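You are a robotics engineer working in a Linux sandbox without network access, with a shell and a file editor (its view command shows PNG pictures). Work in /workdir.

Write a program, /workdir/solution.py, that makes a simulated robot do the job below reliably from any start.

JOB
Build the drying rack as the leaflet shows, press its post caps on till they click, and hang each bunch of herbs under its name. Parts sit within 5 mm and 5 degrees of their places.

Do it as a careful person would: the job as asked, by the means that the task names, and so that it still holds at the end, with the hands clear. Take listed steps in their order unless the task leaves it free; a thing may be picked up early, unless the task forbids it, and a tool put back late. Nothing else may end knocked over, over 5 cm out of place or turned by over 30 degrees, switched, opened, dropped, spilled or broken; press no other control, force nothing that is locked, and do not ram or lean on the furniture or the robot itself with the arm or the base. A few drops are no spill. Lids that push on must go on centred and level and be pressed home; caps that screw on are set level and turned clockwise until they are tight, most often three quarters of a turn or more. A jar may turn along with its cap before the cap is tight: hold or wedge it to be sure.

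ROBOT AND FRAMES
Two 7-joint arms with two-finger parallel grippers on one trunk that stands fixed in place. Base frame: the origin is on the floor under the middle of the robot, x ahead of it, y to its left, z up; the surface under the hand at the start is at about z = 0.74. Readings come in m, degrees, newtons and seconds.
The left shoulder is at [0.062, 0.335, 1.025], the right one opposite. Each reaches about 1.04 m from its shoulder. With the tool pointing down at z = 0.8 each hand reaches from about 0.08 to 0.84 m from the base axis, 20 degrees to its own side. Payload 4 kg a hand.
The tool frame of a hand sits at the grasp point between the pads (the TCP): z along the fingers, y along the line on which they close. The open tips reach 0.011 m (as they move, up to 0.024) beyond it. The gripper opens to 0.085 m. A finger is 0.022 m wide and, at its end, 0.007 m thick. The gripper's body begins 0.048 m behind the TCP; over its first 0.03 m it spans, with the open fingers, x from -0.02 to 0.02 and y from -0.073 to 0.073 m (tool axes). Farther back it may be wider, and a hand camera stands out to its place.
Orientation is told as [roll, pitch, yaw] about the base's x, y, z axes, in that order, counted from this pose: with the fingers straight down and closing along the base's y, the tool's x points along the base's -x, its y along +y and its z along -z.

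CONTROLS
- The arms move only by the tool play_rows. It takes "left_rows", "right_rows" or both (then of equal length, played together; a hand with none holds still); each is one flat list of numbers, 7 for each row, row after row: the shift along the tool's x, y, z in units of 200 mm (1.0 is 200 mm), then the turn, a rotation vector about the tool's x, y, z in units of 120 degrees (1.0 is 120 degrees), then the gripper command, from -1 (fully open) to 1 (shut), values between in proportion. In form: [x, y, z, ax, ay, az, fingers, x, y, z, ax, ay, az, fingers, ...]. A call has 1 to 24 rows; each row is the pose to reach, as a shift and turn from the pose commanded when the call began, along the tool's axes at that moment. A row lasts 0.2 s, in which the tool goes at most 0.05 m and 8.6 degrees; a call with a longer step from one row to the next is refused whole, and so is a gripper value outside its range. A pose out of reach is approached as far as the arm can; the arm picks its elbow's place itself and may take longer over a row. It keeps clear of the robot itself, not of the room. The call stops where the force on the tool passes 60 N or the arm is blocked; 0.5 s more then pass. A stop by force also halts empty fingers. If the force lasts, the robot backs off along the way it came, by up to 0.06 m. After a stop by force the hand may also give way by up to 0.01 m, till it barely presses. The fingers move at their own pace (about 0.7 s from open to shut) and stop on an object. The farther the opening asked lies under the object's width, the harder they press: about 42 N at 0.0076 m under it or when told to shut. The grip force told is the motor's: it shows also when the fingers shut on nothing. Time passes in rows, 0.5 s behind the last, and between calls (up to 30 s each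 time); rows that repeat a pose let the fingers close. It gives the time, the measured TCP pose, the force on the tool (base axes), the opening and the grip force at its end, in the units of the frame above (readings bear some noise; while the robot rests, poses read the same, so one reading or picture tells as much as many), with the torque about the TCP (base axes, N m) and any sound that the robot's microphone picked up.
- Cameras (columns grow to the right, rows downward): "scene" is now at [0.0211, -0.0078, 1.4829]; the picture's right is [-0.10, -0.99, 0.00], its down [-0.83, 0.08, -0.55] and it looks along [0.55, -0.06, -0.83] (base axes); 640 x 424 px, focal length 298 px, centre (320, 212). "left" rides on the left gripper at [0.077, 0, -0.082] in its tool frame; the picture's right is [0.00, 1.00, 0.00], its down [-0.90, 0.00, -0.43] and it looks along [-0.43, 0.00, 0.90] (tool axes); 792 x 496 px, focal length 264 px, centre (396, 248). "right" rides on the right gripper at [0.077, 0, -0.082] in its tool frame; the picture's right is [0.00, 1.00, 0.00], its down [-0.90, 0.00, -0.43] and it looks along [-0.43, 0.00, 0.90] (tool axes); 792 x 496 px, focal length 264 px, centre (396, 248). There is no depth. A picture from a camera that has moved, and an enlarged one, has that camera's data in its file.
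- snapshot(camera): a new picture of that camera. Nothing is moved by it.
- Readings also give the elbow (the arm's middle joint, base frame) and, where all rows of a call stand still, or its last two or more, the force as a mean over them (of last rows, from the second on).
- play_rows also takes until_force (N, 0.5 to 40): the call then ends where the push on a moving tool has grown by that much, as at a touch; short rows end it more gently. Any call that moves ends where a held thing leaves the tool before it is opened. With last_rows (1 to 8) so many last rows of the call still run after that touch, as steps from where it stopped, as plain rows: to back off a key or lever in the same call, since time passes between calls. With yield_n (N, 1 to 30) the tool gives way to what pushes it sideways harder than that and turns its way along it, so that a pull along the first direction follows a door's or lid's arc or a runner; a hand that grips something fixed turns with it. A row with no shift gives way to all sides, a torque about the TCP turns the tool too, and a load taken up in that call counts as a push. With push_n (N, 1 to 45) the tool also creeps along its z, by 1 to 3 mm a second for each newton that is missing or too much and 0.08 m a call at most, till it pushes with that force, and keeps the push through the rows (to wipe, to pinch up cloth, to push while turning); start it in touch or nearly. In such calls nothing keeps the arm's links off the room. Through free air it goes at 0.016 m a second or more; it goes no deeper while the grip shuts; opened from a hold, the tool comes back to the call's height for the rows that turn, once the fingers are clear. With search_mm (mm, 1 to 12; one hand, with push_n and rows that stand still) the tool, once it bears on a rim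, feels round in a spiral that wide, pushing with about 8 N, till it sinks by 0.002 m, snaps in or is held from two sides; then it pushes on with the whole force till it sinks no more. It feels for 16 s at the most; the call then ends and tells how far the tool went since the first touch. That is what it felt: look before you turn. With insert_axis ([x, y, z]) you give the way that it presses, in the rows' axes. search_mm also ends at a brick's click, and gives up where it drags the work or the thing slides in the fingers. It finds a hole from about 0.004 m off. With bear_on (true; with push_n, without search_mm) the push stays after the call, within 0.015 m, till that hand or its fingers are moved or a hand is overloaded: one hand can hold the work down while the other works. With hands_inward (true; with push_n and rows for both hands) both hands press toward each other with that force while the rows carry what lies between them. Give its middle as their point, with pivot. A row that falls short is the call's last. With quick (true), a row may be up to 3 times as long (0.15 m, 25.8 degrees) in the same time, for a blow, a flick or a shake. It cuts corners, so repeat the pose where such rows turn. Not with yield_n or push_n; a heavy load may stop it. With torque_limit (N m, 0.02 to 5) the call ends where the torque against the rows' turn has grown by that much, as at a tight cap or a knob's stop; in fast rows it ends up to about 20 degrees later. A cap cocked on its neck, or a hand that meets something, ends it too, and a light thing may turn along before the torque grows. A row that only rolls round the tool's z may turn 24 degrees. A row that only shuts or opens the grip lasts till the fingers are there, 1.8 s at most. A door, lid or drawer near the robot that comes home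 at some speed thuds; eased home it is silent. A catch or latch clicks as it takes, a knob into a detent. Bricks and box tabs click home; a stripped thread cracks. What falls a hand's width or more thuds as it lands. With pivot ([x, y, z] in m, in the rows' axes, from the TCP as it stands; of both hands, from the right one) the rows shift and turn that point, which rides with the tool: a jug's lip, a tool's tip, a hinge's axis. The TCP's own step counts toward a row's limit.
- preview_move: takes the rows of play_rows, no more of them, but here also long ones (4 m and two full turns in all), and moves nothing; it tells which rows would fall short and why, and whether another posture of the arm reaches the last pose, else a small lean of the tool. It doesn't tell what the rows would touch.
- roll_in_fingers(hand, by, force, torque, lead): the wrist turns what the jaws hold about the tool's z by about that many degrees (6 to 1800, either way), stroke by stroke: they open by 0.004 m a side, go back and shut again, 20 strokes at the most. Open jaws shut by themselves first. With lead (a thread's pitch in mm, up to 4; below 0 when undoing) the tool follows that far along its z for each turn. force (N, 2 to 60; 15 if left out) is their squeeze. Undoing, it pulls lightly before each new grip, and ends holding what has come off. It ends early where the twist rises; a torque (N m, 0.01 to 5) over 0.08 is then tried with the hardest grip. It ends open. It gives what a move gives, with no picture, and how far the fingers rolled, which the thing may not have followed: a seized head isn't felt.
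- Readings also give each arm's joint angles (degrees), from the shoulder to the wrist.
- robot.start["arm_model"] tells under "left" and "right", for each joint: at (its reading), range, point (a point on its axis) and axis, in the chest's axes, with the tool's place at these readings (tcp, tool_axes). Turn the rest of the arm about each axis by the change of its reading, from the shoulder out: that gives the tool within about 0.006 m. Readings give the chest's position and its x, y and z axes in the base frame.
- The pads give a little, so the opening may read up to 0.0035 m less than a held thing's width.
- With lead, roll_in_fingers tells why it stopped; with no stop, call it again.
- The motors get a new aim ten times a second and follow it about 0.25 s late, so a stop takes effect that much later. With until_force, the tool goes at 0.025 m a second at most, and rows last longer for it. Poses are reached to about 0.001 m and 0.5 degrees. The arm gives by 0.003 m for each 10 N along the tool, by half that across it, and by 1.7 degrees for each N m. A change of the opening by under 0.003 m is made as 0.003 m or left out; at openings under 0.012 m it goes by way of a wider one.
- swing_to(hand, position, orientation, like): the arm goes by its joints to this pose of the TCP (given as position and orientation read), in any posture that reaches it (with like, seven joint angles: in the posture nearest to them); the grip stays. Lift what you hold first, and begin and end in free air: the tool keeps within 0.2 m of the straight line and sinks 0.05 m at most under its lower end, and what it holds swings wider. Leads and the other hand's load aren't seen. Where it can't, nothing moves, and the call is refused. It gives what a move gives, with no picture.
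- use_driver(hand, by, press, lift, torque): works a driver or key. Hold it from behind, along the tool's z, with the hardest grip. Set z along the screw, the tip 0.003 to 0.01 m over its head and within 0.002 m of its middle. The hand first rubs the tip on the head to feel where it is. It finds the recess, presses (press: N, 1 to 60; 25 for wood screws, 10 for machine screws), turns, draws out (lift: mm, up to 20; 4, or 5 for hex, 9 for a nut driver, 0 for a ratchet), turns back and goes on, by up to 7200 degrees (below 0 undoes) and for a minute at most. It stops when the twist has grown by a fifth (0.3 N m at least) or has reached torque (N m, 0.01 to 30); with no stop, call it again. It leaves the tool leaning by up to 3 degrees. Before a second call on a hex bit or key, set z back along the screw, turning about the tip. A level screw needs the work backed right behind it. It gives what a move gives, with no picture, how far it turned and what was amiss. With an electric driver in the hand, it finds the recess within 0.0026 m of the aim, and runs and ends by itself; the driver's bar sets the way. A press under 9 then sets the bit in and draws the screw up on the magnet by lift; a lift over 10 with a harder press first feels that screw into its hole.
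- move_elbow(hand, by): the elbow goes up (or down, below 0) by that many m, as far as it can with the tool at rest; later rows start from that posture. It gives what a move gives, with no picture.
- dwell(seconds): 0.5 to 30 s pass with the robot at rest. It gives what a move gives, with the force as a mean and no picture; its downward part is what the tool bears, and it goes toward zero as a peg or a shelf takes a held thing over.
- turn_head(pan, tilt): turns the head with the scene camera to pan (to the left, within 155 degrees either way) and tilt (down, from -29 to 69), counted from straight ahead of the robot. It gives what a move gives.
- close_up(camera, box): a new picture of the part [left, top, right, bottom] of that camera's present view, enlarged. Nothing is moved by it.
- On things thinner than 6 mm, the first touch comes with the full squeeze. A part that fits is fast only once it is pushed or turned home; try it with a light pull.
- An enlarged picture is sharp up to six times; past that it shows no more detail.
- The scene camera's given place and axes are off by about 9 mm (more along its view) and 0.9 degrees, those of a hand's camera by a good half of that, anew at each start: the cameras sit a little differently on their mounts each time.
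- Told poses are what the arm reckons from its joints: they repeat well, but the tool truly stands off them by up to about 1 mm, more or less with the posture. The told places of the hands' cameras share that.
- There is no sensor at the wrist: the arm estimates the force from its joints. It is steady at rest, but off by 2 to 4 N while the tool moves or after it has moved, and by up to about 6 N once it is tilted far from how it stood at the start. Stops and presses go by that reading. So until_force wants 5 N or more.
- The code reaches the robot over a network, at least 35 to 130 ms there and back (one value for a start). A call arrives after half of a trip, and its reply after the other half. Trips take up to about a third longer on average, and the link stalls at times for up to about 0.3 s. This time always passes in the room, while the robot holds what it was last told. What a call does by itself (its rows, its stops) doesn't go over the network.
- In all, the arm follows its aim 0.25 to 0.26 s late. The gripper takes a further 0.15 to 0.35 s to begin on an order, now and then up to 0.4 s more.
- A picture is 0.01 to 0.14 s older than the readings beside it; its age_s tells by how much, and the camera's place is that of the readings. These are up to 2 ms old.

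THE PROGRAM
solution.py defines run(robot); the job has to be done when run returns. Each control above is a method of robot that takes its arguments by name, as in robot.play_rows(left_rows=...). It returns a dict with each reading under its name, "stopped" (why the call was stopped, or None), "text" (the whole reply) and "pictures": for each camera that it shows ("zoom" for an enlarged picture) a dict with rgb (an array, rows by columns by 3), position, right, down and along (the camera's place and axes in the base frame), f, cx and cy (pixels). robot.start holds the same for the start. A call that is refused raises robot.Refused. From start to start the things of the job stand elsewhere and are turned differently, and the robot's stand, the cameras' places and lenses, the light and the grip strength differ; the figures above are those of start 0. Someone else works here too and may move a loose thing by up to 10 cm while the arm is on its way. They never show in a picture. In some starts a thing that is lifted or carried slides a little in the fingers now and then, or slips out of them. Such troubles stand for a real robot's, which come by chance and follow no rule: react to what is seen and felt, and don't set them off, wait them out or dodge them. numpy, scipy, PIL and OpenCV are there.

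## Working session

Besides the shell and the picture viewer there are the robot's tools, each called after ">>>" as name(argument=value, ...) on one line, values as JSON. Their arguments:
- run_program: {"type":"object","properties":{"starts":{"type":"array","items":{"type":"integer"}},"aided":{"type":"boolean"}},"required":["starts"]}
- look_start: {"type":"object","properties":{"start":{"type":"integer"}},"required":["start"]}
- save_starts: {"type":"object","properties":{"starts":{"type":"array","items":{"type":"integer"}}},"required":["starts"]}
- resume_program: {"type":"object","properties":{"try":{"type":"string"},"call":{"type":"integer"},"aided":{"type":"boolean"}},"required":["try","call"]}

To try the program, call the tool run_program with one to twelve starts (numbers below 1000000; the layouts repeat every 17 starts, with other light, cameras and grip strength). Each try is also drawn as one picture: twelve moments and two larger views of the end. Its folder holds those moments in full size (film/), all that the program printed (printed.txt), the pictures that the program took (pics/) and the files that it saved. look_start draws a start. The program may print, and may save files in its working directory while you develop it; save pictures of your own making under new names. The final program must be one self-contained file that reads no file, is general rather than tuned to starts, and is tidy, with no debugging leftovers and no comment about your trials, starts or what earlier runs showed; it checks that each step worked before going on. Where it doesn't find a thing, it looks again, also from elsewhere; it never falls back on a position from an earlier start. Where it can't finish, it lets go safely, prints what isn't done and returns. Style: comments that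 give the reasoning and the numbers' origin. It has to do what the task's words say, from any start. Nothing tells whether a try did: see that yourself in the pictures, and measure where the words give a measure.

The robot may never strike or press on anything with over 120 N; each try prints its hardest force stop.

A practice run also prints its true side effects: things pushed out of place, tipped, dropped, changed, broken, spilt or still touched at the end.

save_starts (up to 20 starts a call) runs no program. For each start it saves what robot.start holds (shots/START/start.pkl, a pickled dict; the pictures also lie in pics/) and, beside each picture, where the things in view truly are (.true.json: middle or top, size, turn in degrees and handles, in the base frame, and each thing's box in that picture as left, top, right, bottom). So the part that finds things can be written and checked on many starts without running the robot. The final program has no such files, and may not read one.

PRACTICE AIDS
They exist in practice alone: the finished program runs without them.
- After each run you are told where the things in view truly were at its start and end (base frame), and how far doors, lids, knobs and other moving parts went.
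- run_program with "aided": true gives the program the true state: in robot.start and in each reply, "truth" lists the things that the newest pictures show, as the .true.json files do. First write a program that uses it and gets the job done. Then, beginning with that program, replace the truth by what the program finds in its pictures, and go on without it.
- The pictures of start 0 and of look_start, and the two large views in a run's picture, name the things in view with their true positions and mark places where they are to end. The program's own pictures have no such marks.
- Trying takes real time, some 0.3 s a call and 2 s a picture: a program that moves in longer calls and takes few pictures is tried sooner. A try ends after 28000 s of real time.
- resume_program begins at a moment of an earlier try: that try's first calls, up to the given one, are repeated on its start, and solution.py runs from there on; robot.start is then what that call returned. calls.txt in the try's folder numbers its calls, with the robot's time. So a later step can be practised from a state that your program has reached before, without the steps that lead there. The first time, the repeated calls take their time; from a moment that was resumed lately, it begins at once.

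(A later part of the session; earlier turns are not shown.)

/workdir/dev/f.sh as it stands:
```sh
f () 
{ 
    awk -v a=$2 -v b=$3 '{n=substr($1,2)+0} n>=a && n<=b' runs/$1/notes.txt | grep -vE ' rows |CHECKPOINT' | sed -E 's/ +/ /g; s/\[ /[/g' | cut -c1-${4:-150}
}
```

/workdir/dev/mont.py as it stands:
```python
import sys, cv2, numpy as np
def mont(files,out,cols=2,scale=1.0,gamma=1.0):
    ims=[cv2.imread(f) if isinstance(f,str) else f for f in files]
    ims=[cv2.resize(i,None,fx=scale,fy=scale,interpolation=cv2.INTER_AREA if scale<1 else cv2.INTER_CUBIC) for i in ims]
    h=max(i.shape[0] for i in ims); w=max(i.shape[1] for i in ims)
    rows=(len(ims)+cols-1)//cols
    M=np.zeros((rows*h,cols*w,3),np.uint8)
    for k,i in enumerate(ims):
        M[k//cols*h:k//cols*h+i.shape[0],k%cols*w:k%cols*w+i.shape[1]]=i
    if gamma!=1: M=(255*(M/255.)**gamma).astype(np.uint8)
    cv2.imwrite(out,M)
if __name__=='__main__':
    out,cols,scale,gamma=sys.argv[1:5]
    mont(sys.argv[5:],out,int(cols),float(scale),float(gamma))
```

View /workdir/pics/m.png

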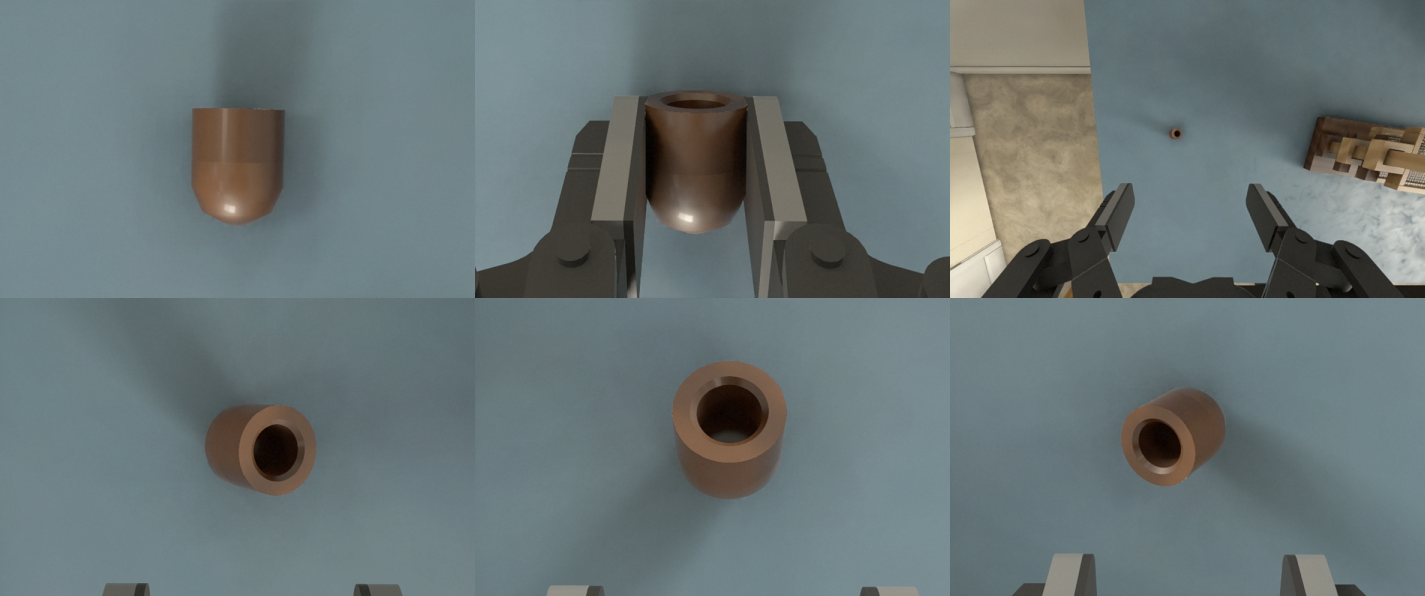

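```bash
cd /workdir; . dev/f.sh; f 027_start110 420 545 240; ls runs/027_start103 | grep -v fit_ | grep -v state_
```

```text
[422 893s] confirm screen 0.91 0.89 139 [-0.03 -1.35 1.69 0.01 -0.05 0.03]
[425 899s] took screen 8.1 38.7 [0.3 -0.5 3.1]
[426 899s] confirm screen 0.0 0.94 106 [-0.72 0.93 0.45 0.01 -0.06 0.59]
[431 917s] watch 58 [-0.35 0.89 -0.29]
[432 917s] rack 0 0.53 396 [-6.4 6.2 3.03 -0.01 0.35 1.13]
[432 917s] TROUBLE the rack has been moved
[437 935s] watch 57 [-0.33 0.9 -0.29]
[438 935s] rack 0 0.53 370 [0.28 -0.59 0.83 -0.11 -0.07 -0.09]
[440 935s] shifted 12.12 22.3
[440 935s] shifted 31.1 51.45
[440 935s] measure 2 0.64 0.69 96 [0.04 0.14 -0.59 -0.93 0.12 -0.19] [-0.71 -15.36 6.54 0.14 -0.27 -0.32] [6.08 -1.71 -15.48]
[445 949s] shifted 43.79 68.6
[445 949s] measure 2 0.68 0.59 71 [0.02 -0.17 0.17 -0.08 0. 0.08] [5.06 4.07 -2.48 0. 0.01 0.45] [1.35 -3.52 -14.23]
[445 949s] aim 12.0 [2.53 -6.39 -2.12 4.17 -6.55 -1.56]
[451 958s] measure 2 0.67 0.65 62 [0.06 0.11 0.02 0.06 -0.06 -0.07] [0.02 0. 0.38 0. -0.01 -0.01] [1.41 -3.29 -14.46]
[451 958s] aim 4.0 [0.73 -0.78 -0.45 -0.37 -0.68 0.45]
[456 964s] measure 2 0.66 0.68 62 [0.07 0.01 0.01 0.01 -0.04 -0.02] [-0.2 -0.15 -0.12 0. 0.01 0.04] [1.65 -3.51 -14.5 ]
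[456 964s] aim 4.0 [-0.36 -0.37 0.23 0.32 -0.43 1.15]
[463 979s] pushed 126.0 127.55 [-0.9 -1.1 -0.8]
[465 979s] measure 2 0.65 0.55 58 [-0.12 0.06 0.01 1.08 -0.82 0.09] [-0.39 -2.28 1.05 0. -0.01 0.53] [1.79 -3.32 -13.82]
[465 979s] reach 128.0 124.85 [-2.82 -1.1 -124.85 -1.94 -1.17 -124.68]
[467 988s] pushed -2.0 -1.3 [1.8 -0.1 2.2]
[469 988s] measure 2 0.63 0.65 68 [-0.1 0.02 0.17 -0.28 0.15 0.04] [-0.26 -0.26 0.64 0.02 0.03 -0.25] [1.79 -3.36 -13.37]
[469 988s] reach 0.0 -1.38 [-4.18 -0.2 2.63 -2.87 -0.32 1.38]
[473 992s] holds the upper screen 0.47 338 0.7 [-0.33 3. -1.63 0.38 -0.27 -0.11]
[478 1007s] holds the upper screen 0.34 255 0.67 [1.38 2.94 -0. -0.8 0.31 -0.39]
[483 1022s] holds the upper screen 0.31 259 0.0 [2.17 1.37 1.2 -2.17 0.47 -0.97]
[483 1022s] TROUBLE the upper screen did not stay in its place
[487 1034s] screen []
[489 1037s] screen []
[491 1041s] screen []
[494 1049s] screen []
[497 1056s] screen []
[500 1062s] screen []
[503 1068s] screen []
[503 1068s] TROUBLE not found: screen
[506 1076s] screen []
[508 1079s] screen []
[510 1083s] screen []
[512 1088s] screen []
[515 1096s] screen []
[518 1102s] screen []
[521 1108s] screen []
[521 1108s] TROUBLE not found: screen
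[524 1116s] screen []
[526 1119s] screen []
[528 1123s] screen []
[530 1128s] screen []
[533 1136s] screen []
[536 1142s] screen []
[539 1148s] screen []
[539 1148s] TROUBLE not found: screen
calls.txt
film
film.png
log.pkl
notes.txt
pics
printed.txt
solution.py
```

```bash
cd /workdir; cat src/55_holds.py; sed -n 1,344p src/50_hand.py
```

```text
# ---------------------------------------------------------------- how the parts are held, and where they go

class Hold:
    """How a kind of part is held. places are (point between the pads in mm, closing axis or None
    for a round part, width in mm); spare ones are for moving a part that the others can't get at.
    For building it in, the fingers must lean towards the part's axis along by (least, best, most)
    degrees. camera is what it costs to have the camera on the side that this axis points to, and
    on the other. The tips stay floor mm above the table."""

    def __init__(self, places, along, lean, camera=(0, 0), floor=1.2, spare=()):
        self.places, self.spare = places, list(spare)
        self.along, self.lean, self.camera, self.floor = along, lean, camera, floor * MM

    def grips(self, T, level, building=False):
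        """Every way to take a part that lies at T, to build it in or only to move it, as (its pose
        in the tool frame, width, cost)."""
        for point, axis, width in self.places + ([] if building else self.spare):
            if axis is not None:
                closings = [T[:3, :3] @ axis]
            else:
                closings = [unit(np.cross(T[:3, 2], Z))] if abs(T[2, 2]) < 0.7 else [X, Y, unit(X + Y), unit(X - Y)]
            p = apply(T, np.array(point) * MM)
            for closing, flip, lean in itertools.product(closings, (0, 180), np.arange(-45, 46, 7.5)):
                if abs(closing[2]) < 0.3:
                    tool = turn(Z, heading(closing) + 90 + flip) @ DOWN @ turn(Y, lean)
                    ahead = tool[:3, 2]
                    lowest = level + self.floor + 11 * MM * np.hypot(*ahead[:2])  # a leaning pad's corner dips
                    tool[:3, 3] = p + ahead * (min(0.01, (lowest - p[2]) / ahead[2]) - tip_reach(width * MM))
                    grip = inv(tool) @ T
                    cost = self.awkwardness(grip) if building else (lean / 20) ** 2 + 2 * any(point is s[0] for s in self.spare)
                    if np.isfinite(cost):
                        yield grip, width * MM, cost

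    def awkwardness(self, grip):
        """How ill a grip suits building the part in; infinite if it won't do."""
        side, _, ahead = grip[:3, :3] @ self.along
        least, best, most = self.lean
        lean = np.degrees(np.arcsin(np.clip(ahead, -1, 1)))
        return ((lean - best) / 20) ** 2 + self.camera[int(side < 0)] if least <= lean <= most else np.inf


# The leans keep the hand off the rack and let its camera see the joint.
HOLDS = {
    BASE: Hold([((x, 0, 27), axis, 44) for x in (-POST_X, POST_X) for axis in (X, Y)], X, (-90, 0, 90), floor=20.5),
    POST: Hold([((0, 0, 118), axis, 20) for axis in (X, Y)], -Z, (20, 38, 48), (0, np.inf),
               spare=[((0, 0, z), axis, 20) for z in (60, 180) for axis in (X, Y)]),
    KEY: Hold([((0, -17, 0), X, 20), ((0, -17, 0), Z, 12)], Y, (18, 30, 40), (np.inf, 0), spare=[((0, 6, 0), Y, 71)]),
    SCREEN: Hold([((0, y, 8), Y, 8) for y in (-41, 41)], X, (-16, 0, 16), floor=5),
    RAIL: Hold([((0, 0, 9), Y, 24)], X, (-25, 0, 25), floor=2, spare=[((x, 0, 9), Y, 24) for x in (-39, 39)]),
    CAP: Hold([((0, 0, 11), None, 22)], -Z, (5, 22, 50), (0, 0.7), spare=[((0, 0, 14), Z, 28)]),
    BUNCH: Hold([((0, 0, -28), None, 12)], -Z, (-10, 12, 35), (2.5, 0)),
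}


# For each kind: the parts that it meets; how far in (mm) it has to be for a picture to tell that it
# has found its joint; and how far short of home it may be let go, since some drop the rest of the way.
FITS = {POST: ((BASE,), 8, 3), KEY: ((BASE, POST), 7, 2.2), SCREEN: ((POST,), 42, 4),
        RAIL: ((POST,), 10, 3), CAP: ((POST, RAIL), 6, 2), BUNCH: ((RAIL,), 8, 2)}


class Seat:
    """A place in the rack, in mm. The part goes the last depth mm along way, first meeting the
    rack at the joints, and is then still high by drop: a bunch is lowered from there, and a cap is
    let go to be pressed. It may be turned by any of turns about axis."""

    def __init__(self, name, kind, place, way, depth, joints, turns=(0, 180), axis=Z, drop=0.0):
        self.name, self.kind, self.T, self.way = name, kind, pose(np.array(place) * MM), way
        self.depth, self.joints, self.drop = depth * MM, np.array(joints) * MM, drop * MM
        self.turns = [turn(axis, angle) for angle in turns]
        self.hosts, self.entry, self.slack = FITS[kind][0], FITS[kind][1] * MM, FITS[kind][2] * MM
        self.release = self.T if kind is BUNCH else self.before(0)

    def before(self, distance):
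        """The part's pose in the rack's frame, that far short of the end of its way in."""
        return pose(self.drop * Z - distance * self.way) @ self.T

    def course(self):
        """Its poses from 40 mm before the joint to where it is let go."""
        return [self.before(self.depth + 0.04), self.before(0), self.release]


def leaflet():
    """The seats in the leaflet's order."""
    sides = (("left", -POST_X), ("right", POST_X))
    top, shoulder = SOCKET_FLOOR + POST_TIP, SOCKET_FLOOR + POST_SHOULDER
    tips = [(x, 0, top) for _, x in sides]
    seats = [Seat(f"the {side} post", POST, (x, 0, SOCKET_FLOOR), -Z, SOCKET_TOP - SOCKET_FLOOR, [(x, 0, SOCKET_TOP)])
             for side, x in sides]
    for name, z in zip(("lower", "upper"), SOCKET_FLOOR + np.array(KEY_HOLES)):
        seats += [Seat(f"the {name} {side} key", KEY, (x, -10, z), Y, 42, [(x, -10, z)], axis=Y) for side, x in sides]
        seats.append(Seat(f"the {name} screen", SCREEN, (0, 0, z + 6), -Z, top - z - 6, tips))
    seats.append(Seat("the rail", RAIL, (0, 0, shoulder), -Z, top - shoulder, tips, turns=(0,)))
    z = shoulder + RAIL_HEIGHT
    # Pads that hold a cap about its middle reach 3 mm past its mouth, so it is let go 5 mm above the rail.
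    seats += [Seat(f"the {side} cap", CAP, (x, 0, z), -Z, top - z - 5, [(x, 0, top)], range(0, 360, 45), drop=5) for side, x in sides]
    # The leaflet has the loops 29 mm before the rail's middle line. A loop's top corner comes to
    # rest on the peg when its middle is 8 mm under the peg's axis.
    z = shoulder + RAIL_HEIGHT / 2
    return seats + [Seat(f"the bunch for peg {i + 1}", BUNCH, (x, -29, z - 8), Y, PEG_TIP - 29, [(x, -PEG_TIP, z)], drop=8)
                    for i, x in enumerate(map(peg_x, range(6)))]


# ---------------------------------------------------------------- the robot

DOWN = turn(Y, 180)  # the tool at orientation [0, 0, 0]
OPEN = 0.085
# Where the cameras are told to ride on the tools: the mean of many readings, as one is 0.5 mm off.
RIDES = {name: shift(0.077, 0, z) @ turn(Y, -25.48) @ turn(Z, 90) for name, z in (("left", -0.0807), ("right", -0.0816))}


class Trouble(Exception):
    """A step did not go as planned."""


class NoWay(Trouble):
    """An arm can't get where it should."""


class Astray(Trouble):
    """The rack may no longer be where it stood."""


class Body:
    """The robot with its latest readings, and the last sound that it heard."""

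    def __init__(self, robot):
        self.robot, self.reading, self.sound = robot, robot.start, ""
        self.hands = [Hand(self, "left"), Hand(self, "right")]
        self.scene = Camera(self, "scene")

    @property
    def clicked(self):
        return "snap" in self.sound or "click" in self.sound

    def call(self, control, **arguments):
        try:
            reply = getattr(self.robot, control)(**arguments)
        except self.robot.Refused as refusal:
            raise NoWay(f"{control} was refused ({refusal})") from refusal
        if "time" in reply:  # a picture comes without readings
            self.reading, self.sound = reply, str(reply.get("heard") or self.sound)
            for hand in self.hands:
                hand.tool = hand.read_tool()
        return reply


class Camera:
    """A camera on a hand or on the head, with the correction of its told place."""

    def __init__(self, body, name, hand=None):
        self.body, self.name, self.hand = body, name, hand
        self.mount = np.eye(4)
        self.table = None  # the bare table's colour in this camera
        self.first = View(self, body.robot.start["pictures"][name])
        self.told = RIDES[name] if hand else self.first.T

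    def carrier(self):
        return self.hand.tool if self.hand else np.eye(4)

    @property
    def on_tool(self):
        return self.told @ self.mount

    def place(self):
        return self.carrier() @ self.on_tool

    def correct(self, change, views):
        self.mount = self.mount @ change
        for view in views:
            if view.camera is self:
                view.T = view.T @ change

    def look(self, points=None):
        """A new view: the whole picture, or as enlarged as will still show the points."""
        whole, box = self.first.size, None
        if points is not None:
            uv = np.clip(self.first.project(points, self.place())[0], 0, whole)
            size = whole * max((np.ptp(uv, axis=0) / whole).max() * 1.1, 1 / 6)  # sharp up to six times
            if size[0] < 0.8 * whole[0]:
                corner = np.clip((uv.min(0) + uv.max(0) - size) / 2, 0, whole - size)
                box = [int(v) for v in np.r_[corner, corner + size]]
        reply = self.body.call("close_up", camera=self.name, box=box) if box else self.body.call("snapshot", camera=self.name)
        picture = reply["pictures"]["zoom" if box else self.name]
        if self.hand:  # a picture tells the hand's pose more finely than a reading does
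            self.hand.tool = camera_pose(picture) @ inv(self.told)
        else:
            self.told = camera_pose(picture)
        return View(self, picture, self.mount, self.blocked())

    def blocked(self):
        """A test for what the robot hides from this camera as it stands now."""
        balls = np.vstack([h.limbs(h.q)[0] if h is self.hand else h.balls(h.q, False)[0] for h in self.body.hands])
        if not self.hand:
            return lambda points, eye: behind(balls, points, eye)
        into, fingers = inv(self.hand.tool), finger_boxes(self.hand.width)
        return lambda points, eye: behind(balls, points, eye) | hidden(fingers, apply(into, points), apply(into, eye))


class Hand:
    """One arm with its gripper. load is the part it holds, grip that part's pose in the tool
    frame, and gripped the opening that was read on it."""

    def __init__(self, body, name):
        self.body, self.name = body, name
        start = body.reading
        self.chain = Chain(start["arm_model"][name], pose(start["chest position"], np.array(start["chest axes"]).T))
        self.side = np.sign(self.chain.shoulder[1])
        self.opening, self.load, self.grip, self.gripped = OPEN, None, None, 0.0
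        self.tool = self.read_tool()
        self.camera = Camera(body, name, self)
        # Its parking places beside the shoulder, near and far, and the room that it takes at the far one.
        self.parks = [shift(x, y * self.side, z) @ turn(Z, 180 + yaw * self.side) @ DOWN
                      for x, y, z, yaw in ((0.32, 0.52, 1.08, 45), (0.1, 0.72, 1.12, 80))]
        self.parked = Obstacles([], self.balls(self.chain.postures(self.parks[1])[0])[0])

    def read(self, what):
        return np.array(self.body.reading[f"{self.name}_{what}"])

    def read_tool(self):
        R = Rotation.from_euler("xyz", self.read("orientation"), degrees=True).as_matrix()
        return pose(self.read("position"), R) @ DOWN

    @property
    def q(self):
        return self.read("joint angles")

    @property
    def width(self):
        return float(self.read("width"))

    @property
    def emptied(self):
        """Whether its load has slipped out, so that the fingers have closed further."""
        return self.load is not None and self.width < self.gripped - 3.5 * MM

    @property
    def other(self):
        return self.body.hands[self is self.body.hands[0]]

    def limbs(self, q):
        """Upper arm and forearm as balls, for each posture."""
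        shoulder, elbow, wrist = self.chain.forward(q)[1][:, [1, 3, 5]].transpose(1, 0, 2)
        centres = [a + t * (b - a) for a, b, count in ((shoulder, elbow, 6), (elbow, wrist, 5))
                   for t in np.arange(1, count + 1) / count]
        return np.concatenate([np.stack(centres, axis=1), np.full((len(elbow), len(centres), 1), 0.062)], axis=2)

    def bulk(self, opening):
        """The gripper with what it holds, or else opened that far, as balls in the tool frame."""
        if not self.load:
            return hand_balls(opening)
        return np.vstack([hand_balls(self.width), placed(self.load.kind.balls, self.grip)[0]])

    def balls(self, q, loaded=True):
        """The whole arm as balls, for each posture."""
        balls = self.bulk(max(self.width, self.opening)) if loaded else hand_balls(max(self.width, self.opening))
        return np.concatenate([self.limbs(q), placed(balls, self.chain.forward(q)[0])], axis=1)

    def move(self, control, **arguments):
        """Makes a call that moves this hand, and checks its load. Returns why it stopped, or None."""
        stopped = self.body.call(control, **arguments)["stopped"]
        if self.emptied:
            raise Trouble(f"the {self.load.kind.name} slipped out of the {self.name} hand")
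        return stopped

    # ---- moves along a given way

    def play(self, poses, **options):
        """One call's rows through these poses of the TCP. Returns why it stopped, or None."""
        moves = [untwist(inv(self.tool) @ T) for T in poses]
        rows = [[*(x[:3] / 0.2), *(np.degrees(x[3:]) / 120), 1 - 2 * self.opening / OPEN] for x in moves]
        stopped = self.move("play_rows", **{f"{self.name}_rows": np.ravel(rows).tolist()}, **options)
        # Readings scatter more than the arm does, so a short move is mostly taken on trust.
        miss = (poses[-1] - self.tool)[:3, 3]
        if not stopped and np.linalg.norm(miss) < 2.5 * MM:
            self.tool = pose(miss * max(0, 0.8 - np.linalg.norm(moves[-1][:3]) / 0.1)) @ self.tool
        return stopped

    def follow(self, poses, step=0.045, degrees=8.0):
        """Goes through poses in free air, by at most these steps a row. An arm that is held up
        without a stop still aims at the last row, so it is led back to before where it got."""
        for rows in paced([self.tool] + list(poses), step, degrees):
            way = [self.tool] + rows
            stopped = self.play(rows)
            if stopped or stride(self.tool, rows[-1], 0.01, 3) > 1:
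                if not stopped:
                    got, self.tool = np.argmin([stride(self.tool, T, step, degrees) for T in way]), rows[-1]
                    self.play(way[max(0, got - 2):][::-1])
                raise Astray(f"the {self.name} arm was held up on its way")

    def go(self, T, step=0.025):
        self.follow([T], step, 6.0)

    def hone(self, T, points=np.zeros((1, 3)), tolerance=0.3 * MM):
        """Goes to T, and corrects until these points of the tool frame are where they belong. The
        wrist has 0.6 degrees of play, so a smaller turn is made up for by a shift where that will do."""
        for _ in range(5):
            errors = apply(T, points) - apply(self.tool, points)
            if apart(self.tool, T)[1] > 0.7 or np.linalg.norm(errors[0] - errors[-1]) > 3 * tolerance:
                self.go(T, 0.01)
            elif np.linalg.norm(errors.mean(0)) > tolerance:
                self.go(pose(errors.mean(0)) @ self.tool, 0.01)

    def feel(self, move, force, step=1.5 * MM):
        """Creeps by move, or until the push grows by force. Tells whether it met something. A stop
        takes 0.25 s, so at 1.5 mm a row the arm (0.3 mm per N) presses some 6 N harder."""
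        poses = straight([self.tool, pose(move) @ self.tool], step, 2)[1:]
        return any(self.play(poses[i:i + 24], until_force=force) for i in range(0, len(poses), 24))

    def press(self, way, most):
        """Presses along way, aiming 3 mm (3 to 9 N) further each time, till something clicks or the
        push has reached most, and goes back. Tells whether it clicked."""
        unloaded, self.body.sound = self.read("wrist_force"), ""
        for aim in np.arange(3, 46, 3) * MM:
            self.play([pose(3 * MM * way) @ self.tool])
            note("pressing", (unloaded - self.read("wrist_force")) @ way, self.body.sound)  # dev
            if self.body.clicked or (unloaded - self.read("wrist_force")) @ way > most:
                break
        self.play([pose(-share * aim * way) @ self.tool for share in (0.25, 0.5, 0.75, 1, 1)])
        return self.body.clicked

    def grope(self, way):
        """Presses along way and feels round in a spiral till the load sinks in."""
        self.play([self.tool], push_n=10, search_mm=4, insert_axis=(way @ self.tool[:3, :3]).tolist())

    def fingers(self, opening):
        """Opens or shuts the fingers; a single row lasts till they are there."""
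        self.opening = float(np.clip(opening, 0, OPEN))
        self.play([self.tool])

    def let_go(self):
        """Opens the fingers by 5 mm a side and draws the hand back along them."""
        part, self.load = self.load, None
        part.T = self.tool @ self.grip
        self.fingers(self.gripped + 0.01)
        self.go(self.tool @ shift(z=-0.07), 0.015)

    # ---- moves by a way of its own

    def ways(self, poses, obstacles):
        """Postures at the first pose from which straight moves reach the others, with their strains."""
        q = self.chain.postures(poses[0])[:10] if self.chain.stretch(poses) < 1 else []
        return self.usable(q, poses, obstacles) if len(q) else (np.zeros((0, 7)), np.zeros(0))

    def ease(self, poses, obstacles):
        """What it costs the arm to get to the first pose and on to the others; infinite if it can't."""
        goals, strains = self.ways(poses, obstacles)
        return np.min(strains + np.linalg.norm(goals - self.q, axis=1) / 150, initial=np.inf)

    def usable(self, q, poses, obstacles):
        steps, strain = self.chain.trace(q, straight(poses))
        clear = obstacles.gap(self.limbs(steps.reshape(-1, 7))).reshape(len(steps), -1).min(0) > 0.005
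        clear &= self.other.parked.gap(self.balls(steps[0], False)) > 0.025
        strain = strain + (steps[0, :, 5] < 0)  # to bend the wrist the other way takes a swing
        good = clear & np.isfinite(strain)
        return np.atleast_2d(q)[good], strain[good]

    def route(self, goal, obstacles, margin):
        """Postures that lead clear of the obstacles to the goal when joined by even turns of the
        joints, or None. They are picked from postures above both ends and nearer the robot."""
        ends = np.array([self.q, goal])
        mixed = ends[0] + np.array([0, 0, 0.3, 0.5, 0.7, 1, 1])[:, None] * (ends[1] - ends[0])
        seeds, targets = [], []
        for q, T in zip(mixed[1:-1], self.chain.forward(mixed[1:-1])[0]):
            for back, out, up in itertools.product((0, 0.1, 0.2), (0, 0.15), (0, 0.07, 0.15, 0.25, 0.35)):
                seeds.append(q)
                targets.append(shift(-back, out * self.side, up) @ T)
        vias, arrived = self.chain.solve(np.array(targets), seeds)
        gaps = obstacles.gap(self.balls(ends))
        vias = vias[arrived & np.isfinite(self.chain.strain(vias)) & (obstacles.gap(self.balls(vias)) > 0.03)]
        nodes = np.vstack([ends, vias])
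        places = self.chain.forward(nodes)[0][:, :3, 3]
        lengths = cdist(nodes, nodes) + 200 * cdist(places, places) + 15  # degrees; a corner costs 15
        checked = set()
        for _ in range(150):
            before = dijkstra(lengths, indices=0, return_predecessors=True)[1]
            chain = [1]
            while before[chain[-1]] >= 0:
                chain.append(before[chain[-1]])
            if chain[-1] != 0:
                return None
            for a, b in zip(chain, chain[1:]):
                if (a, b) not in checked:
                    path = joint_path(nodes[[a, b]])
                    # The margin all along, but no more near an end than that end has itself.
                    near = cdist(self.chain.forward(path)[0][:, :3, 3], places[:2])
                    if (obstacles.gap(self.balls(path)) < np.minimum(margin, (gaps - 2 * MM + near / 4).min(1))).any():
                        lengths[a, b] = lengths[b, a] = np.inf
                        break
                    checked.add((a, b))
            else:
                return nodes[chain[::-1]]
        return None

    def travel(self, poses, obstacles):
        """Goes round the obstacles to the first pose, in a posture fit for straight moves to the others."""
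        goals, strains = self.ways(poses, obstacles)
        ranking = np.argsort(strains + np.linalg.norm(goals - self.q, axis=1) / 150)
        for order, margin in itertools.product((ranking[:2], ranking[2:6]), (0.025, 0.012)):
            routes = [nodes for nodes in (self.route(goals[i], obstacles, margin) for i in order) if nodes is not None]
            if routes:
                break
        else:
            raise NoWay(f"the {self.name} arm finds no way")
        for nodes in routes:
            tools = list(self.chain.forward(joint_path(nodes))[0][1:-1]) + poses[:1]
            # Rows leave the elbow to the arm; they will do if it then arrives as fit as planned.
            steps, strain = self.chain.trace(self.q, tools)
            then = self.usable(steps[-1], poses, obstacles)[1]
            clear = obstacles.gap(self.limbs(steps[:, 0])).min() > 0.005
            if np.isfinite(strain[0]) and clear and len(then) and then[0] < strains[order[0]] + 0.8:
                note("rows", self.name, len(nodes), "to", steps[-1, 0], "strain", then[0], strains[order[0]])  # dev
                return self.follow(tools)
        note("swing", self.name, len(routes[0]), self.q, "to", routes[0][-1], strains[order[0]])  # dev
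        for q in routes[0][1:]:
            self.swing(q)
        self.go(poses[0])

    def swing(self, goal):
        """Turns the joints evenly to a posture, by up to 70 degrees at a time and by less where
        that is refused. It doesn't stop with the wrist straight, where a pose leaves the posture open."""
        stops = [q for q in joint_path(np.array([self.q, goal]), 10)[1:-1] if abs(q[5]) > 12] + [goal]
        count = len(stops)
        while stops:
            count = min(count, max(1, sum(np.abs(q - self.q).max() <= 70 for q in stops)))
            T = self.chain.forward(stops[count - 1])[0][0] @ DOWN
            angles = Rotation.from_matrix(T[:3, :3]).as_euler("xyz", degrees=True)
            try:
                stopped = self.move("swing_to", hand=self.name, position=T[:3, 3].tolist(), orientation=angles.tolist(),
                                    like=stops[count - 1].tolist())
            except NoWay:
                if count == 1:
                    raise
                count //= 2
                continue
            # The rest of the route is clear only from the posture that was planned.
            if stopped or np.abs(self.q - stops[count - 1]).max() > 25:
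                raise Astray(f"the {self.name} arm did not swing to where it should")
            stops, count = stops[count:], len(stops)


def joint_path(nodes, step=4):
    """Postures at most step degrees apart along even turns from node to node."""
    parts = [np.linspace(a, b, int(np.abs(b - a).max() / step) + 2)[1:] for a, b in zip(nodes, nodes[1:])]
    return np.vstack([nodes[:1]] + parts)
```

```bash
cd /workdir; python3 dev/mont.py pics/m.png 2 0.9 0.8 runs/027_start110/fit_0432.jpg runs/027_start110/fit_0438.jpg runs/027_start110/fit_0440.jpg runs/027_start110/fit_0473.jpg 2>&1; ls runs/027_start110 | grep fit_04; python3 -c "
from PIL import Image
for n in (432,438,440,473): print(Image.open(f'/workdir/runs/027_start110/fit_0{n}.jpg').size)"; . dev/f.sh; f 027_start110 60 420 200 | grep -v -e aim -e pushed -e reach -e swing -e rows | cut -c1-170
```

```text
fit_0401.jpg
fit_0405.jpg
fit_0409.jpg
fit_0413.jpg
fit_0417.jpg
fit_0432.jpg
fit_0438.jpg
fit_0440.jpg
fit_0445.jpg
fit_0451.jpg
fit_0456.jpg
fit_0465.jpg
fit_0469.jpg
fit_0473.jpg
fit_0478.jpg
fit_0483.jpg
(792, 496)
(792, 496)
(1584, 496)
(1584, 496)
[62 156s] took post 20.0 39.1 [-5.3 -1.3 4.8]
[63 156s] others 0.46 [0.39 0.87]
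[63 156s] confirm post 0.9 0.87 71 [7.59 -4.28 -0.17 -0.02 -1.63 -0.1 ]
[68 175s] watch 70 [0.16 0.94 -0.29]
[69 175s] rack 0 0.84 243 [7.43 -3.39 1.95 0.06 0.05 -0.47]
[69 175s] TROUBLE the rack has been moved
[74 194s] watch 70 [0.16 0.94 -0.29]
[75 194s] rack 0 0.84 243 [0.08 0.01 -0.06 -0.04 0.01 -0.02]
[77 194s] measure 2 0.57 0.59 78 [1.47 0.16 -7.32 -0.07 1.77 0.49] [-0.28 1.68 0.18 -0.11 -0.05 0.35] [0.37 0.24 -0.02]
[81 200s] measure 2 0.66 0.54 95 [-0. 0.18 0.73 0.01 0.06 -0.15] [-0.6 0.35 0.48 -0.01 -0.01 0.01] [0.77 -0.02 0.53]
[86 208s] measure 2 0.64 0.43 115 [-0.34 -0.02 -0.06 -0.06 -0. 0. ] [-0.11 -0.12 -0.16 0.07 0.02 0.42] [0.83 0.33 0.81]
[89 211s] measure 2 0.65 0.49 122 [-0.17 -0.03 -0.37 0.37 -0.03 0.31] [0.07 0.17 0.22 -0.03 0. -0.05] [0.82 0.5 1.01]
[92 216s] measure 2 0.65 0.4 177 [0.02 -0.08 0.01 -0.14 -0.04 0.06] [0.05 0.23 0.2 -0.02 0.05 -0.22] [0.8 0.68 1.24]
[96 222s] holds the right post 0.63 204 0.32 [0.14 0.14 0.03 0.24 -0.22 -0.11]
[96 222s] fill the lower left key right 2.9 [0.56 -0.37 0.74]
[102 242s] others 0.39 []
[102 242s] confirm key 0.64 0.39 144 [5.62 -0.4 -0.36 0. -0. 1.71]
[102 242s] TROUBLE the key is not where it lay
[106 251s] key [0.92 0.59 0.38]
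[106 251s] fill the lower left key right 2.69 [0.56 -0.38 0.74]
[110 261s] confirm key 0.9 0.8 143 [3.23 6.97 -0.92 -0. -0.03 0.14]
[113 266s] took key 11.8 0.1 [-0.2 1.1 3.1]
[116 270s] others 0.0 []
[116 270s] confirm key 0.0 0.0 144 [-0.97 -0.18 -0.03 0. -0. 3.5 ]
[116 270s] TROUBLE the key is not where it lay
[120 278s] key [0.75 0.56 0.39]
[120 278s] fill the lower left key right 2.36 [0.61 -0.34 0.74]
[123 286s] confirm key 0.88 0.76 128 [0.75 7.62 -1.1 -0.01 0.01 -0.13]
[126 293s] took key 20.0 38.9 [-1.1 -0.9 5.4]
[127 293s] others 0.6 []
[127 293s] confirm key 0.74 0.6 115 [3.39 1.93 -1.22 0.01 0. 1.41]
[130 304s] watch 24 [0.9 0.33 -0.28]
[131 304s] rack 0 0.65 374 [0.25 -3.78 -3.16 -0.23 0.1 -0.91]
[133 304s] measure 2 0.54 0.53 333 [2.96 0.43 -5.93 0.89 -0.31 0.15] [1.35 -0.1 -1.48 -0.08 -0.06 -0.34] [0.43 1.36 1.37]
[137 312s] measure 2 0.5 0.54 394 [0.23 0.04 -0.39 -0.04 -0.44 -0.56] [0.5 0.69 0.36 -0.04 0.07 0.09] [0.67 1.72 1.49]
[140 317s] shifted 29.14 37.45
[140 317s] measure 2 0.5 0.56 389 [0.46 -0.17 -1.54 -0.29 0.19 1.65] [-0.14 -1.53 1.28 0.16 0.1 0.3 ] [-0.36 2.63 1.62]
[144 326s] measure 2 0.51 0.55 394 [-0.04 -0.02 0.26 0.03 0.12 0.14] [0.65 0.5 -0.43 0.02 -0.36 0.36] [-0.19 2.62 1.83]
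[148 333s] measure 2 0.52 0.57 354 [-0.15 -0.03 -0.1 -0.15 -0.21 0.21] [1.13 0.74 0.81 0.06 0.18 -1.17] [-0.17 2.45 2.18]
[151 341s] measure 2 0.61 0.61 330 [-0.37 0.25 0.05 0.1 0.86 1.44] [-0.59 1.41 -1.79 -0.66 -0.33 0.1 ] [-0.46 2.4 2.25]
[155 347s] holds the lower left key 0.62 200 0.64 [-0.36 -1.21 0.2 1.37 1.39 -1.86]
[155 347s] fill the lower right key left 3.48 [0.33 -0.48 0.74]
[162 373s] others 0.24 []
[162 373s] confirm key 0.12 0.24 123 [0.22 6.36 1.32 -0.03 -0. 0.03]
[162 373s] TROUBLE the key is not where it lay
[167 388s] key [0.88 0.52 0.47]
[167 388s] fill the lower right key left 3.42 [0.33 -0.48 0.74]
[172 402s] confirm key 0.92 0.87 116 [-0.7 1.69 1.32 0.03 -0.01 -0.66]
[176 410s] took key 20.0 38.7 [1.1 1.4 3.5]
[177 410s] confirm key 0.7 0.86 99 [-0.91 2.35 0.62 -0.1 0. 1.14]
[181 422s] watch 24 [-0.95 0.16 -0.28]
[182 422s] rack 0 0.57 373 [-12.91 -1.12 -1.42 0.15 0.32 0.89]
[182 422s] TROUBLE the rack has been moved
[185 431s] watch 24 [-0.94 0.18 -0.28]
[186 431s] rack 0 0.71 371 [-2.88 0.25 -2.35 -0.1 -0.03 0.09]
[188 431s] measure 2 0.52 0.58 361 [0.09 -0.21 -0.28 -0.19 0.49 -0.28] [-1.05 0.55 0.1 0.12 0.13 0.14] [0.42 0.82 -0.83]
[192 439s] measure 2 0.6 0.54 388 [0.21 0.11 0.41 -0.37 -0.71 0.37] [-0.33 -1.23 -3.35 0.08 -0.07 0.05] [1.96 -2.38 -0.95]
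[195 444s] shifted 23.53 44.33
[195 444s] shifted 44.33 68.84
[195 444s] measure 2 0.56 0.73 402 [0.27 -0.31 -1.36 0.23 0.65 -1.29] [10.78 -0.4 4.46 0.24 -0.19 -0.5 ] [1.7 0.73 -8.38]
[199 454s] measure 2 0.65 0.71 393 [-0.51 0.24 0.77 0.56 -0.05 1.52] [0.06 -0.51 -0.07 -0.02 0.03 -0.06] [2.71 1.19 -7.94]
[205 463s] measure 2 0.62 0.63 386 [-0.06 0.08 -0.04 -0.01 -1.17 -0.36] [-0.6 0.11 -0.23 -0.28 -0.1 0.08] [2.85 1.13 -7.93]
[208 471s] measure 2 0.58 0.55 390 [1.58 -0.2 -2.1 -0.16 0.97 -0.2 ] [0.36 0.21 -0.74 -0.25 0.14 0.1 ] [3.05 0.58 -7.78]
[212 477s] holds the lower right key 0.64 196 0.75 [-0.48 -0.89 -0.34 2.59 -0.75 0.17]
[212 477s] fill the lower screen left 1.48 [0.46 0.45 0.75]
[217 490s] confirm screen 0.95 0.93 141 [0.42 -1.56 0.05 0.05 -0.1 -0.13]
[220 496s] took screen 8.1 39.1 [0.2 -0.8 0.9]
[221 496s] confirm screen 0.0 0.92 108 [-0.47 -0.17 -0.01 0.02 -0.03 0.14]
[225 511s] watch 58 [-0.32 0.91 -0.27]
[226 511s] rack 0 0.73 262 [-3.65 8.55 -1.94 0.21 0.26 0.13]
[226 511s] TROUBLE the rack has been moved
[231 530s] watch 58 [-0.33 0.9 -0.28]
[232 530s] rack 0 0.75 255 [-0.28 0.16 -0.02 -0.01 0. -0.02]
[234 530s] shifted 10.9 80.46
[234 530s] measure 2 0.68 0.71 96 [0.5 0.19 -0.59 -0.52 -0.07 -0.19] [0.6 -9.83 2.96 0.26 -0.13 -0.5 ] [4.53 -2.58 -11.01]
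[238 540s] measure 2 0.63 0.68 73 [0.04 0.02 0.61 0.37 0.03 0.05] [3.11 -2.69 0.61 -0. -0. -0.12] [2.84 -2.85 -14.6 ]
[242 545s] measure 2 0.64 0.74 62 [-0.02 -0.08 0.07 -0.02 0.03 0.04] [0.1 0.3 0.51 0. -0.02 0.03] [2.78 -2.74 -14.52]
[245 549s] measure 2 0.64 0.69 64 [-0.04 -0.02 -0.04 -0.03 0.01 0.02] [-0.09 -0.18 -0.38 -0. 0. 0.04] [2.93 -2.98 -14.57]
[251 561s] measure 2 0.66 0.67 54 [0.05 0.14 0.04 0.03 0.05 -0.08] [0.28 -1.36 0.32 0.01 -0.01 -0.03] [3.08 -2.82 -14.07]
[256 572s] measure 2 0.71 0.69 58 [0.08 0. 0.72 0.62 -0.2 0.06] [-0.8 -2.73 0.02 0.01 0.02 -0.07] [2.97 -2.63 -13.52]
[260 577s] holds the lower screen 0.67 274 0.64 [-0.76 1.58 -2.89 0.49 -0.37 0.15]
[260 577s] fill the upper left key right 4.49 [0.28 -0.16 0.74]
[266 595s] others 0.45 []
[266 595s] confirm key 0.61 0.45 145 [0.94 -2.32 -0.71 0.03 0.03 0.74]
[266 595s] TROUBLE the key is not where it lay
[270 605s] key [0.97 0.33 0.11]
[270 605s] fill the upper left key right 3.44 [0.27 -0.16 0.74]
[274 615s] confirm key 0.79 0.72 145 [1.34 5.57 -0.39 -0.01 -0.03 1. ]
[278 622s] took key 20.0 38.8 [-4.8 -0.6 9.3]
[279 622s] confirm key 0.48 0.71 115 [4.23 3.81 -1.59 -0.04 -0.01 0.25]
[283 636s] watch 24 [0.9 0.34 -0.28]
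[284 636s] rack 0 0.52 528 [-0.6 4.61 -4.19 -0.32 0.21 -0.65]
[286 636s] shifted 15.96 43.5
[286 636s] measure 2 0.53 0.64 217 [0.45 0.11 0.98 0.05 -0.64 0.43] [0.69 6.93 -5.23 0. 0.04 -0.48] [0.49 -2.64 5.72]
[290 647s] measure 2 0.56 0.64 223 [6.43 0.44 -4.09 0.19 0.5 0.31] [0.55 0.39 -0.91 -0.01 -0.01 0.09] [0.61 -2.91 5.78]
[294 652s] measure 2 0.61 0.57 222 [0.39 -0.18 0.46 0.42 0.2 -0.26] [0.13 0.12 -0.44 0.03 0. -0.17] [0.61 -3.06 5.93]
[298 659s] measure 2 0.64 0.53 205 [-0.17 -0.19 -0.4 -0.44 -0.32 -0.49] [-1.86 -0.25 0.76 -0.25 -0.41 0.23] [0.6 -2.95 6.09]
[301 666s] measure 2 0.51 0.49 135 [1.55 0.37 -4.7 0.35 15.96 1.18] [2.48 3.57 -0.45 -0.04 0.19 0.23] [0.67 -2.49 6.14]
[304 670s] measure 2 0.45 0.44 138 [0.57 -0.41 -0.66 0.11 1.05 1.14] [-0.74 11.97 -0.1 0.05 0.03 -0.99] [0.61 -2.56 6.2 ]
[307 675s] shifted 2.06 27.58
[307 675s] measure 2 0.49 0.56 222 [0.47 0.54 0.78 -0.26 -15.83 -1.42] [-2.14 -8.55 -1.44 0.43 0.45 -1.26] [1.06 -1.32 5.17]
[311 683s] measure 2 0.62 0.57 216 [-6.12 -0.08 3.59 0.17 -0.24 -0.48] [0.43 3.9 2.53 -0.35 -0.51 0.02] [2.35 -0.14 6.38]
[315 688s] shifted 41.37 53.81
[315 688s] measure 2 0.64 0.56 235 [1.19 -0.29 -0.58 -0.55 -0.72 -0.39] [-0.26 -1.94 0.18 -0.03 0.24 0.51] [0.5 -0.56 6.51]
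[318 694s] measure 2 0.61 0.63 224 [-0.36 0.17 -0.29 0.25 0.2 0.13] [-0.09 0.17 0.15 0.03 -0. 0.04] [0.61 -0.51 6.53]
[322 700s] measure 2 0.62 0.58 201 [0.28 -0.04 -0.08 0.37 0.1 -0.26] [0.11 0.24 -0.08 0.04 -0.11 -0.04] [0.62 -0.39 6.68]
[325 708s] measure 2 0.61 0.45 116 [-0.23 -0.07 0.16 0.41 0.64 1.39] [0.29 2.98 -0.01 -0.11 -0.08 -0.46] [0.54 -0.39 6.64]
[329 714s] holds the upper left key 0.52 185 0.72 [0.44 5.11 -0.2 1.8 -0.52 0.05]
[333 721s] holds the upper left key 0.43 37 0.34 [-0.37 1.86 3.32 -0.12 0.04 0.22]
[338 738s] holds the upper left key 0.81 43 0.65 [0.35 -0.03 0.17 1.14 -0.71 -0.85]
[338 738s] aside key 2 4.44 [0.5 -0.41 0.74]
[343 750s] others 0.61 []
[343 750s] confirm key 0.7 0.61 127 [2.33 -2.13 -0.73 0.01 0.05 -0.22]
[346 757s] took key 20.0 38.9 [-2.4 0.7 6. ]
[347 757s] others 0.49 []
[347 757s] confirm key 0.62 0.49 143 [-4.89 1.43 -1.19 0.03 0.04 0.42]
[354 770s] others 0.61 []
[354 770s] confirm key 0.72 0.61 120 [0.28 -0.42 -0.67 0.01 0.02 -0.51]
[354 770s] fill the upper right key right 2.41 [0.5 -0.41 0.74]
[358 779s] others 0.49 []
[358 779s] confirm key 0.67 0.49 127 [5.63 -1.36 -1. 0.01 -0.02 1.08]
[361 785s] took key 20.0 38.4 [-0.8 0.3 5.1]
[362 785s] others 0.32 []
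[362 785s] confirm key 0.59 0.32 111 [3.72 1.49 -0.11 -0.01 -0. 0.24]
[364 789s] TROUBLE the key is not where it lay
[367 794s] key [0.95 0.43 0.21]
[367 794s] fill the upper right key right 3.05 [0.5 -0.41 0.74]
[370 800s] others 0.6 []
[370 800s] confirm key 0.8 0.6 134 [4.07 3.13 -0.98 -0. -0.01 0.97]
[373 806s] took key 20.0 39.2 [-2.1 -1.1 3.2]
[374 806s] confirm key 0.86 0.73 113 [4.67 1.7 -0.92 -0.07 0.01 0.2 ]
[379 825s] watch 25 [0.88 0.37 -0.28]
[380 825s] rack 0 0.62 290 [-3.23 -3.03 1.37 0.2 0.07 0.3 ]
[382 825s] shifted 42.62 51.72
[382 825s] measure 2 0.62 0.71 170 [-0.56 -0.02 1.4 -0.08 -0.84 0.51] [-6.25 -2.02 1.53 0.2 0.12 0.3 ] [0.98 -1.74 -0.37]
[386 834s] measure 2 0.59 0.68 207 [5.83 -0.14 -3.01 -0.62 -0.26 0.19] [1.54 0.76 0.51 0.03 -0.02 -0.16] [1. -1.64 -0.02]
[389 838s] measure 2 0.62 0.7 175 [0.37 0.09 -0.42 0.18 0.24 0.2 ] [3.49 -0.08 -3.87 -0.01 0.05 -0.27] [-0.32 -3.57 2.56]
[393 842s] shifted 44.83 53.37
[393 842s] measure 2 0.62 0.63 211 [1.62 0.24 0.2 0.14 0.75 0.92] [0.32 -1.02 -0.57 -0.05 0.06 0.18] [-1.34 -5.17 3.7 ]
[398 851s] measure 2 0.58 0.42 178 [0.03 0.02 -0.32 0.44 -0.38 -0.74] [0.3 7.55 0.6 -0.14 -0.22 0.1 ] [-1.31 -4.87 3.75]
[401 854s] measure 2 0.65 0.75 207 [-0.08 -0.05 0.43 -0.23 0.18 0.3 ] [0.57 -3.01 -1.05 0.15 0.17 0.91] [-1.03 -5.79 3.99]
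[405 859s] measure 2 0.67 0.67 212 [-0.02 0.03 0.15 0.09 0.05 0.06] [0.59 0.08 -0.26 -0.01 -0.17 -0.02] [-1.15 -5.89 4.13]
[409 865s] measure 2 0.57 0.53 166 [0.74 -0.26 0.02 -0.69 -0.31 -0.41] [0.38 0.89 -1.13 -0.14 0.04 -0.13] [-1.61 -6.31 4.37]
[413 873s] measure 2 0.55 0.46 108 [-0.15 0.42 -0.24 1.04 0.34 0.82] [-0.54 2.31 -0.49 0.01 0.03 0.23] [-1.63 -6.3 4.23]
[417 878s] holds the upper right key 0.58 215 0.72 [0.42 -0.72 1.35 1.86 1.08 -0.91]
[417 878s] fill the upper screen left 1.36 [0.52 0.29 0.75]
```

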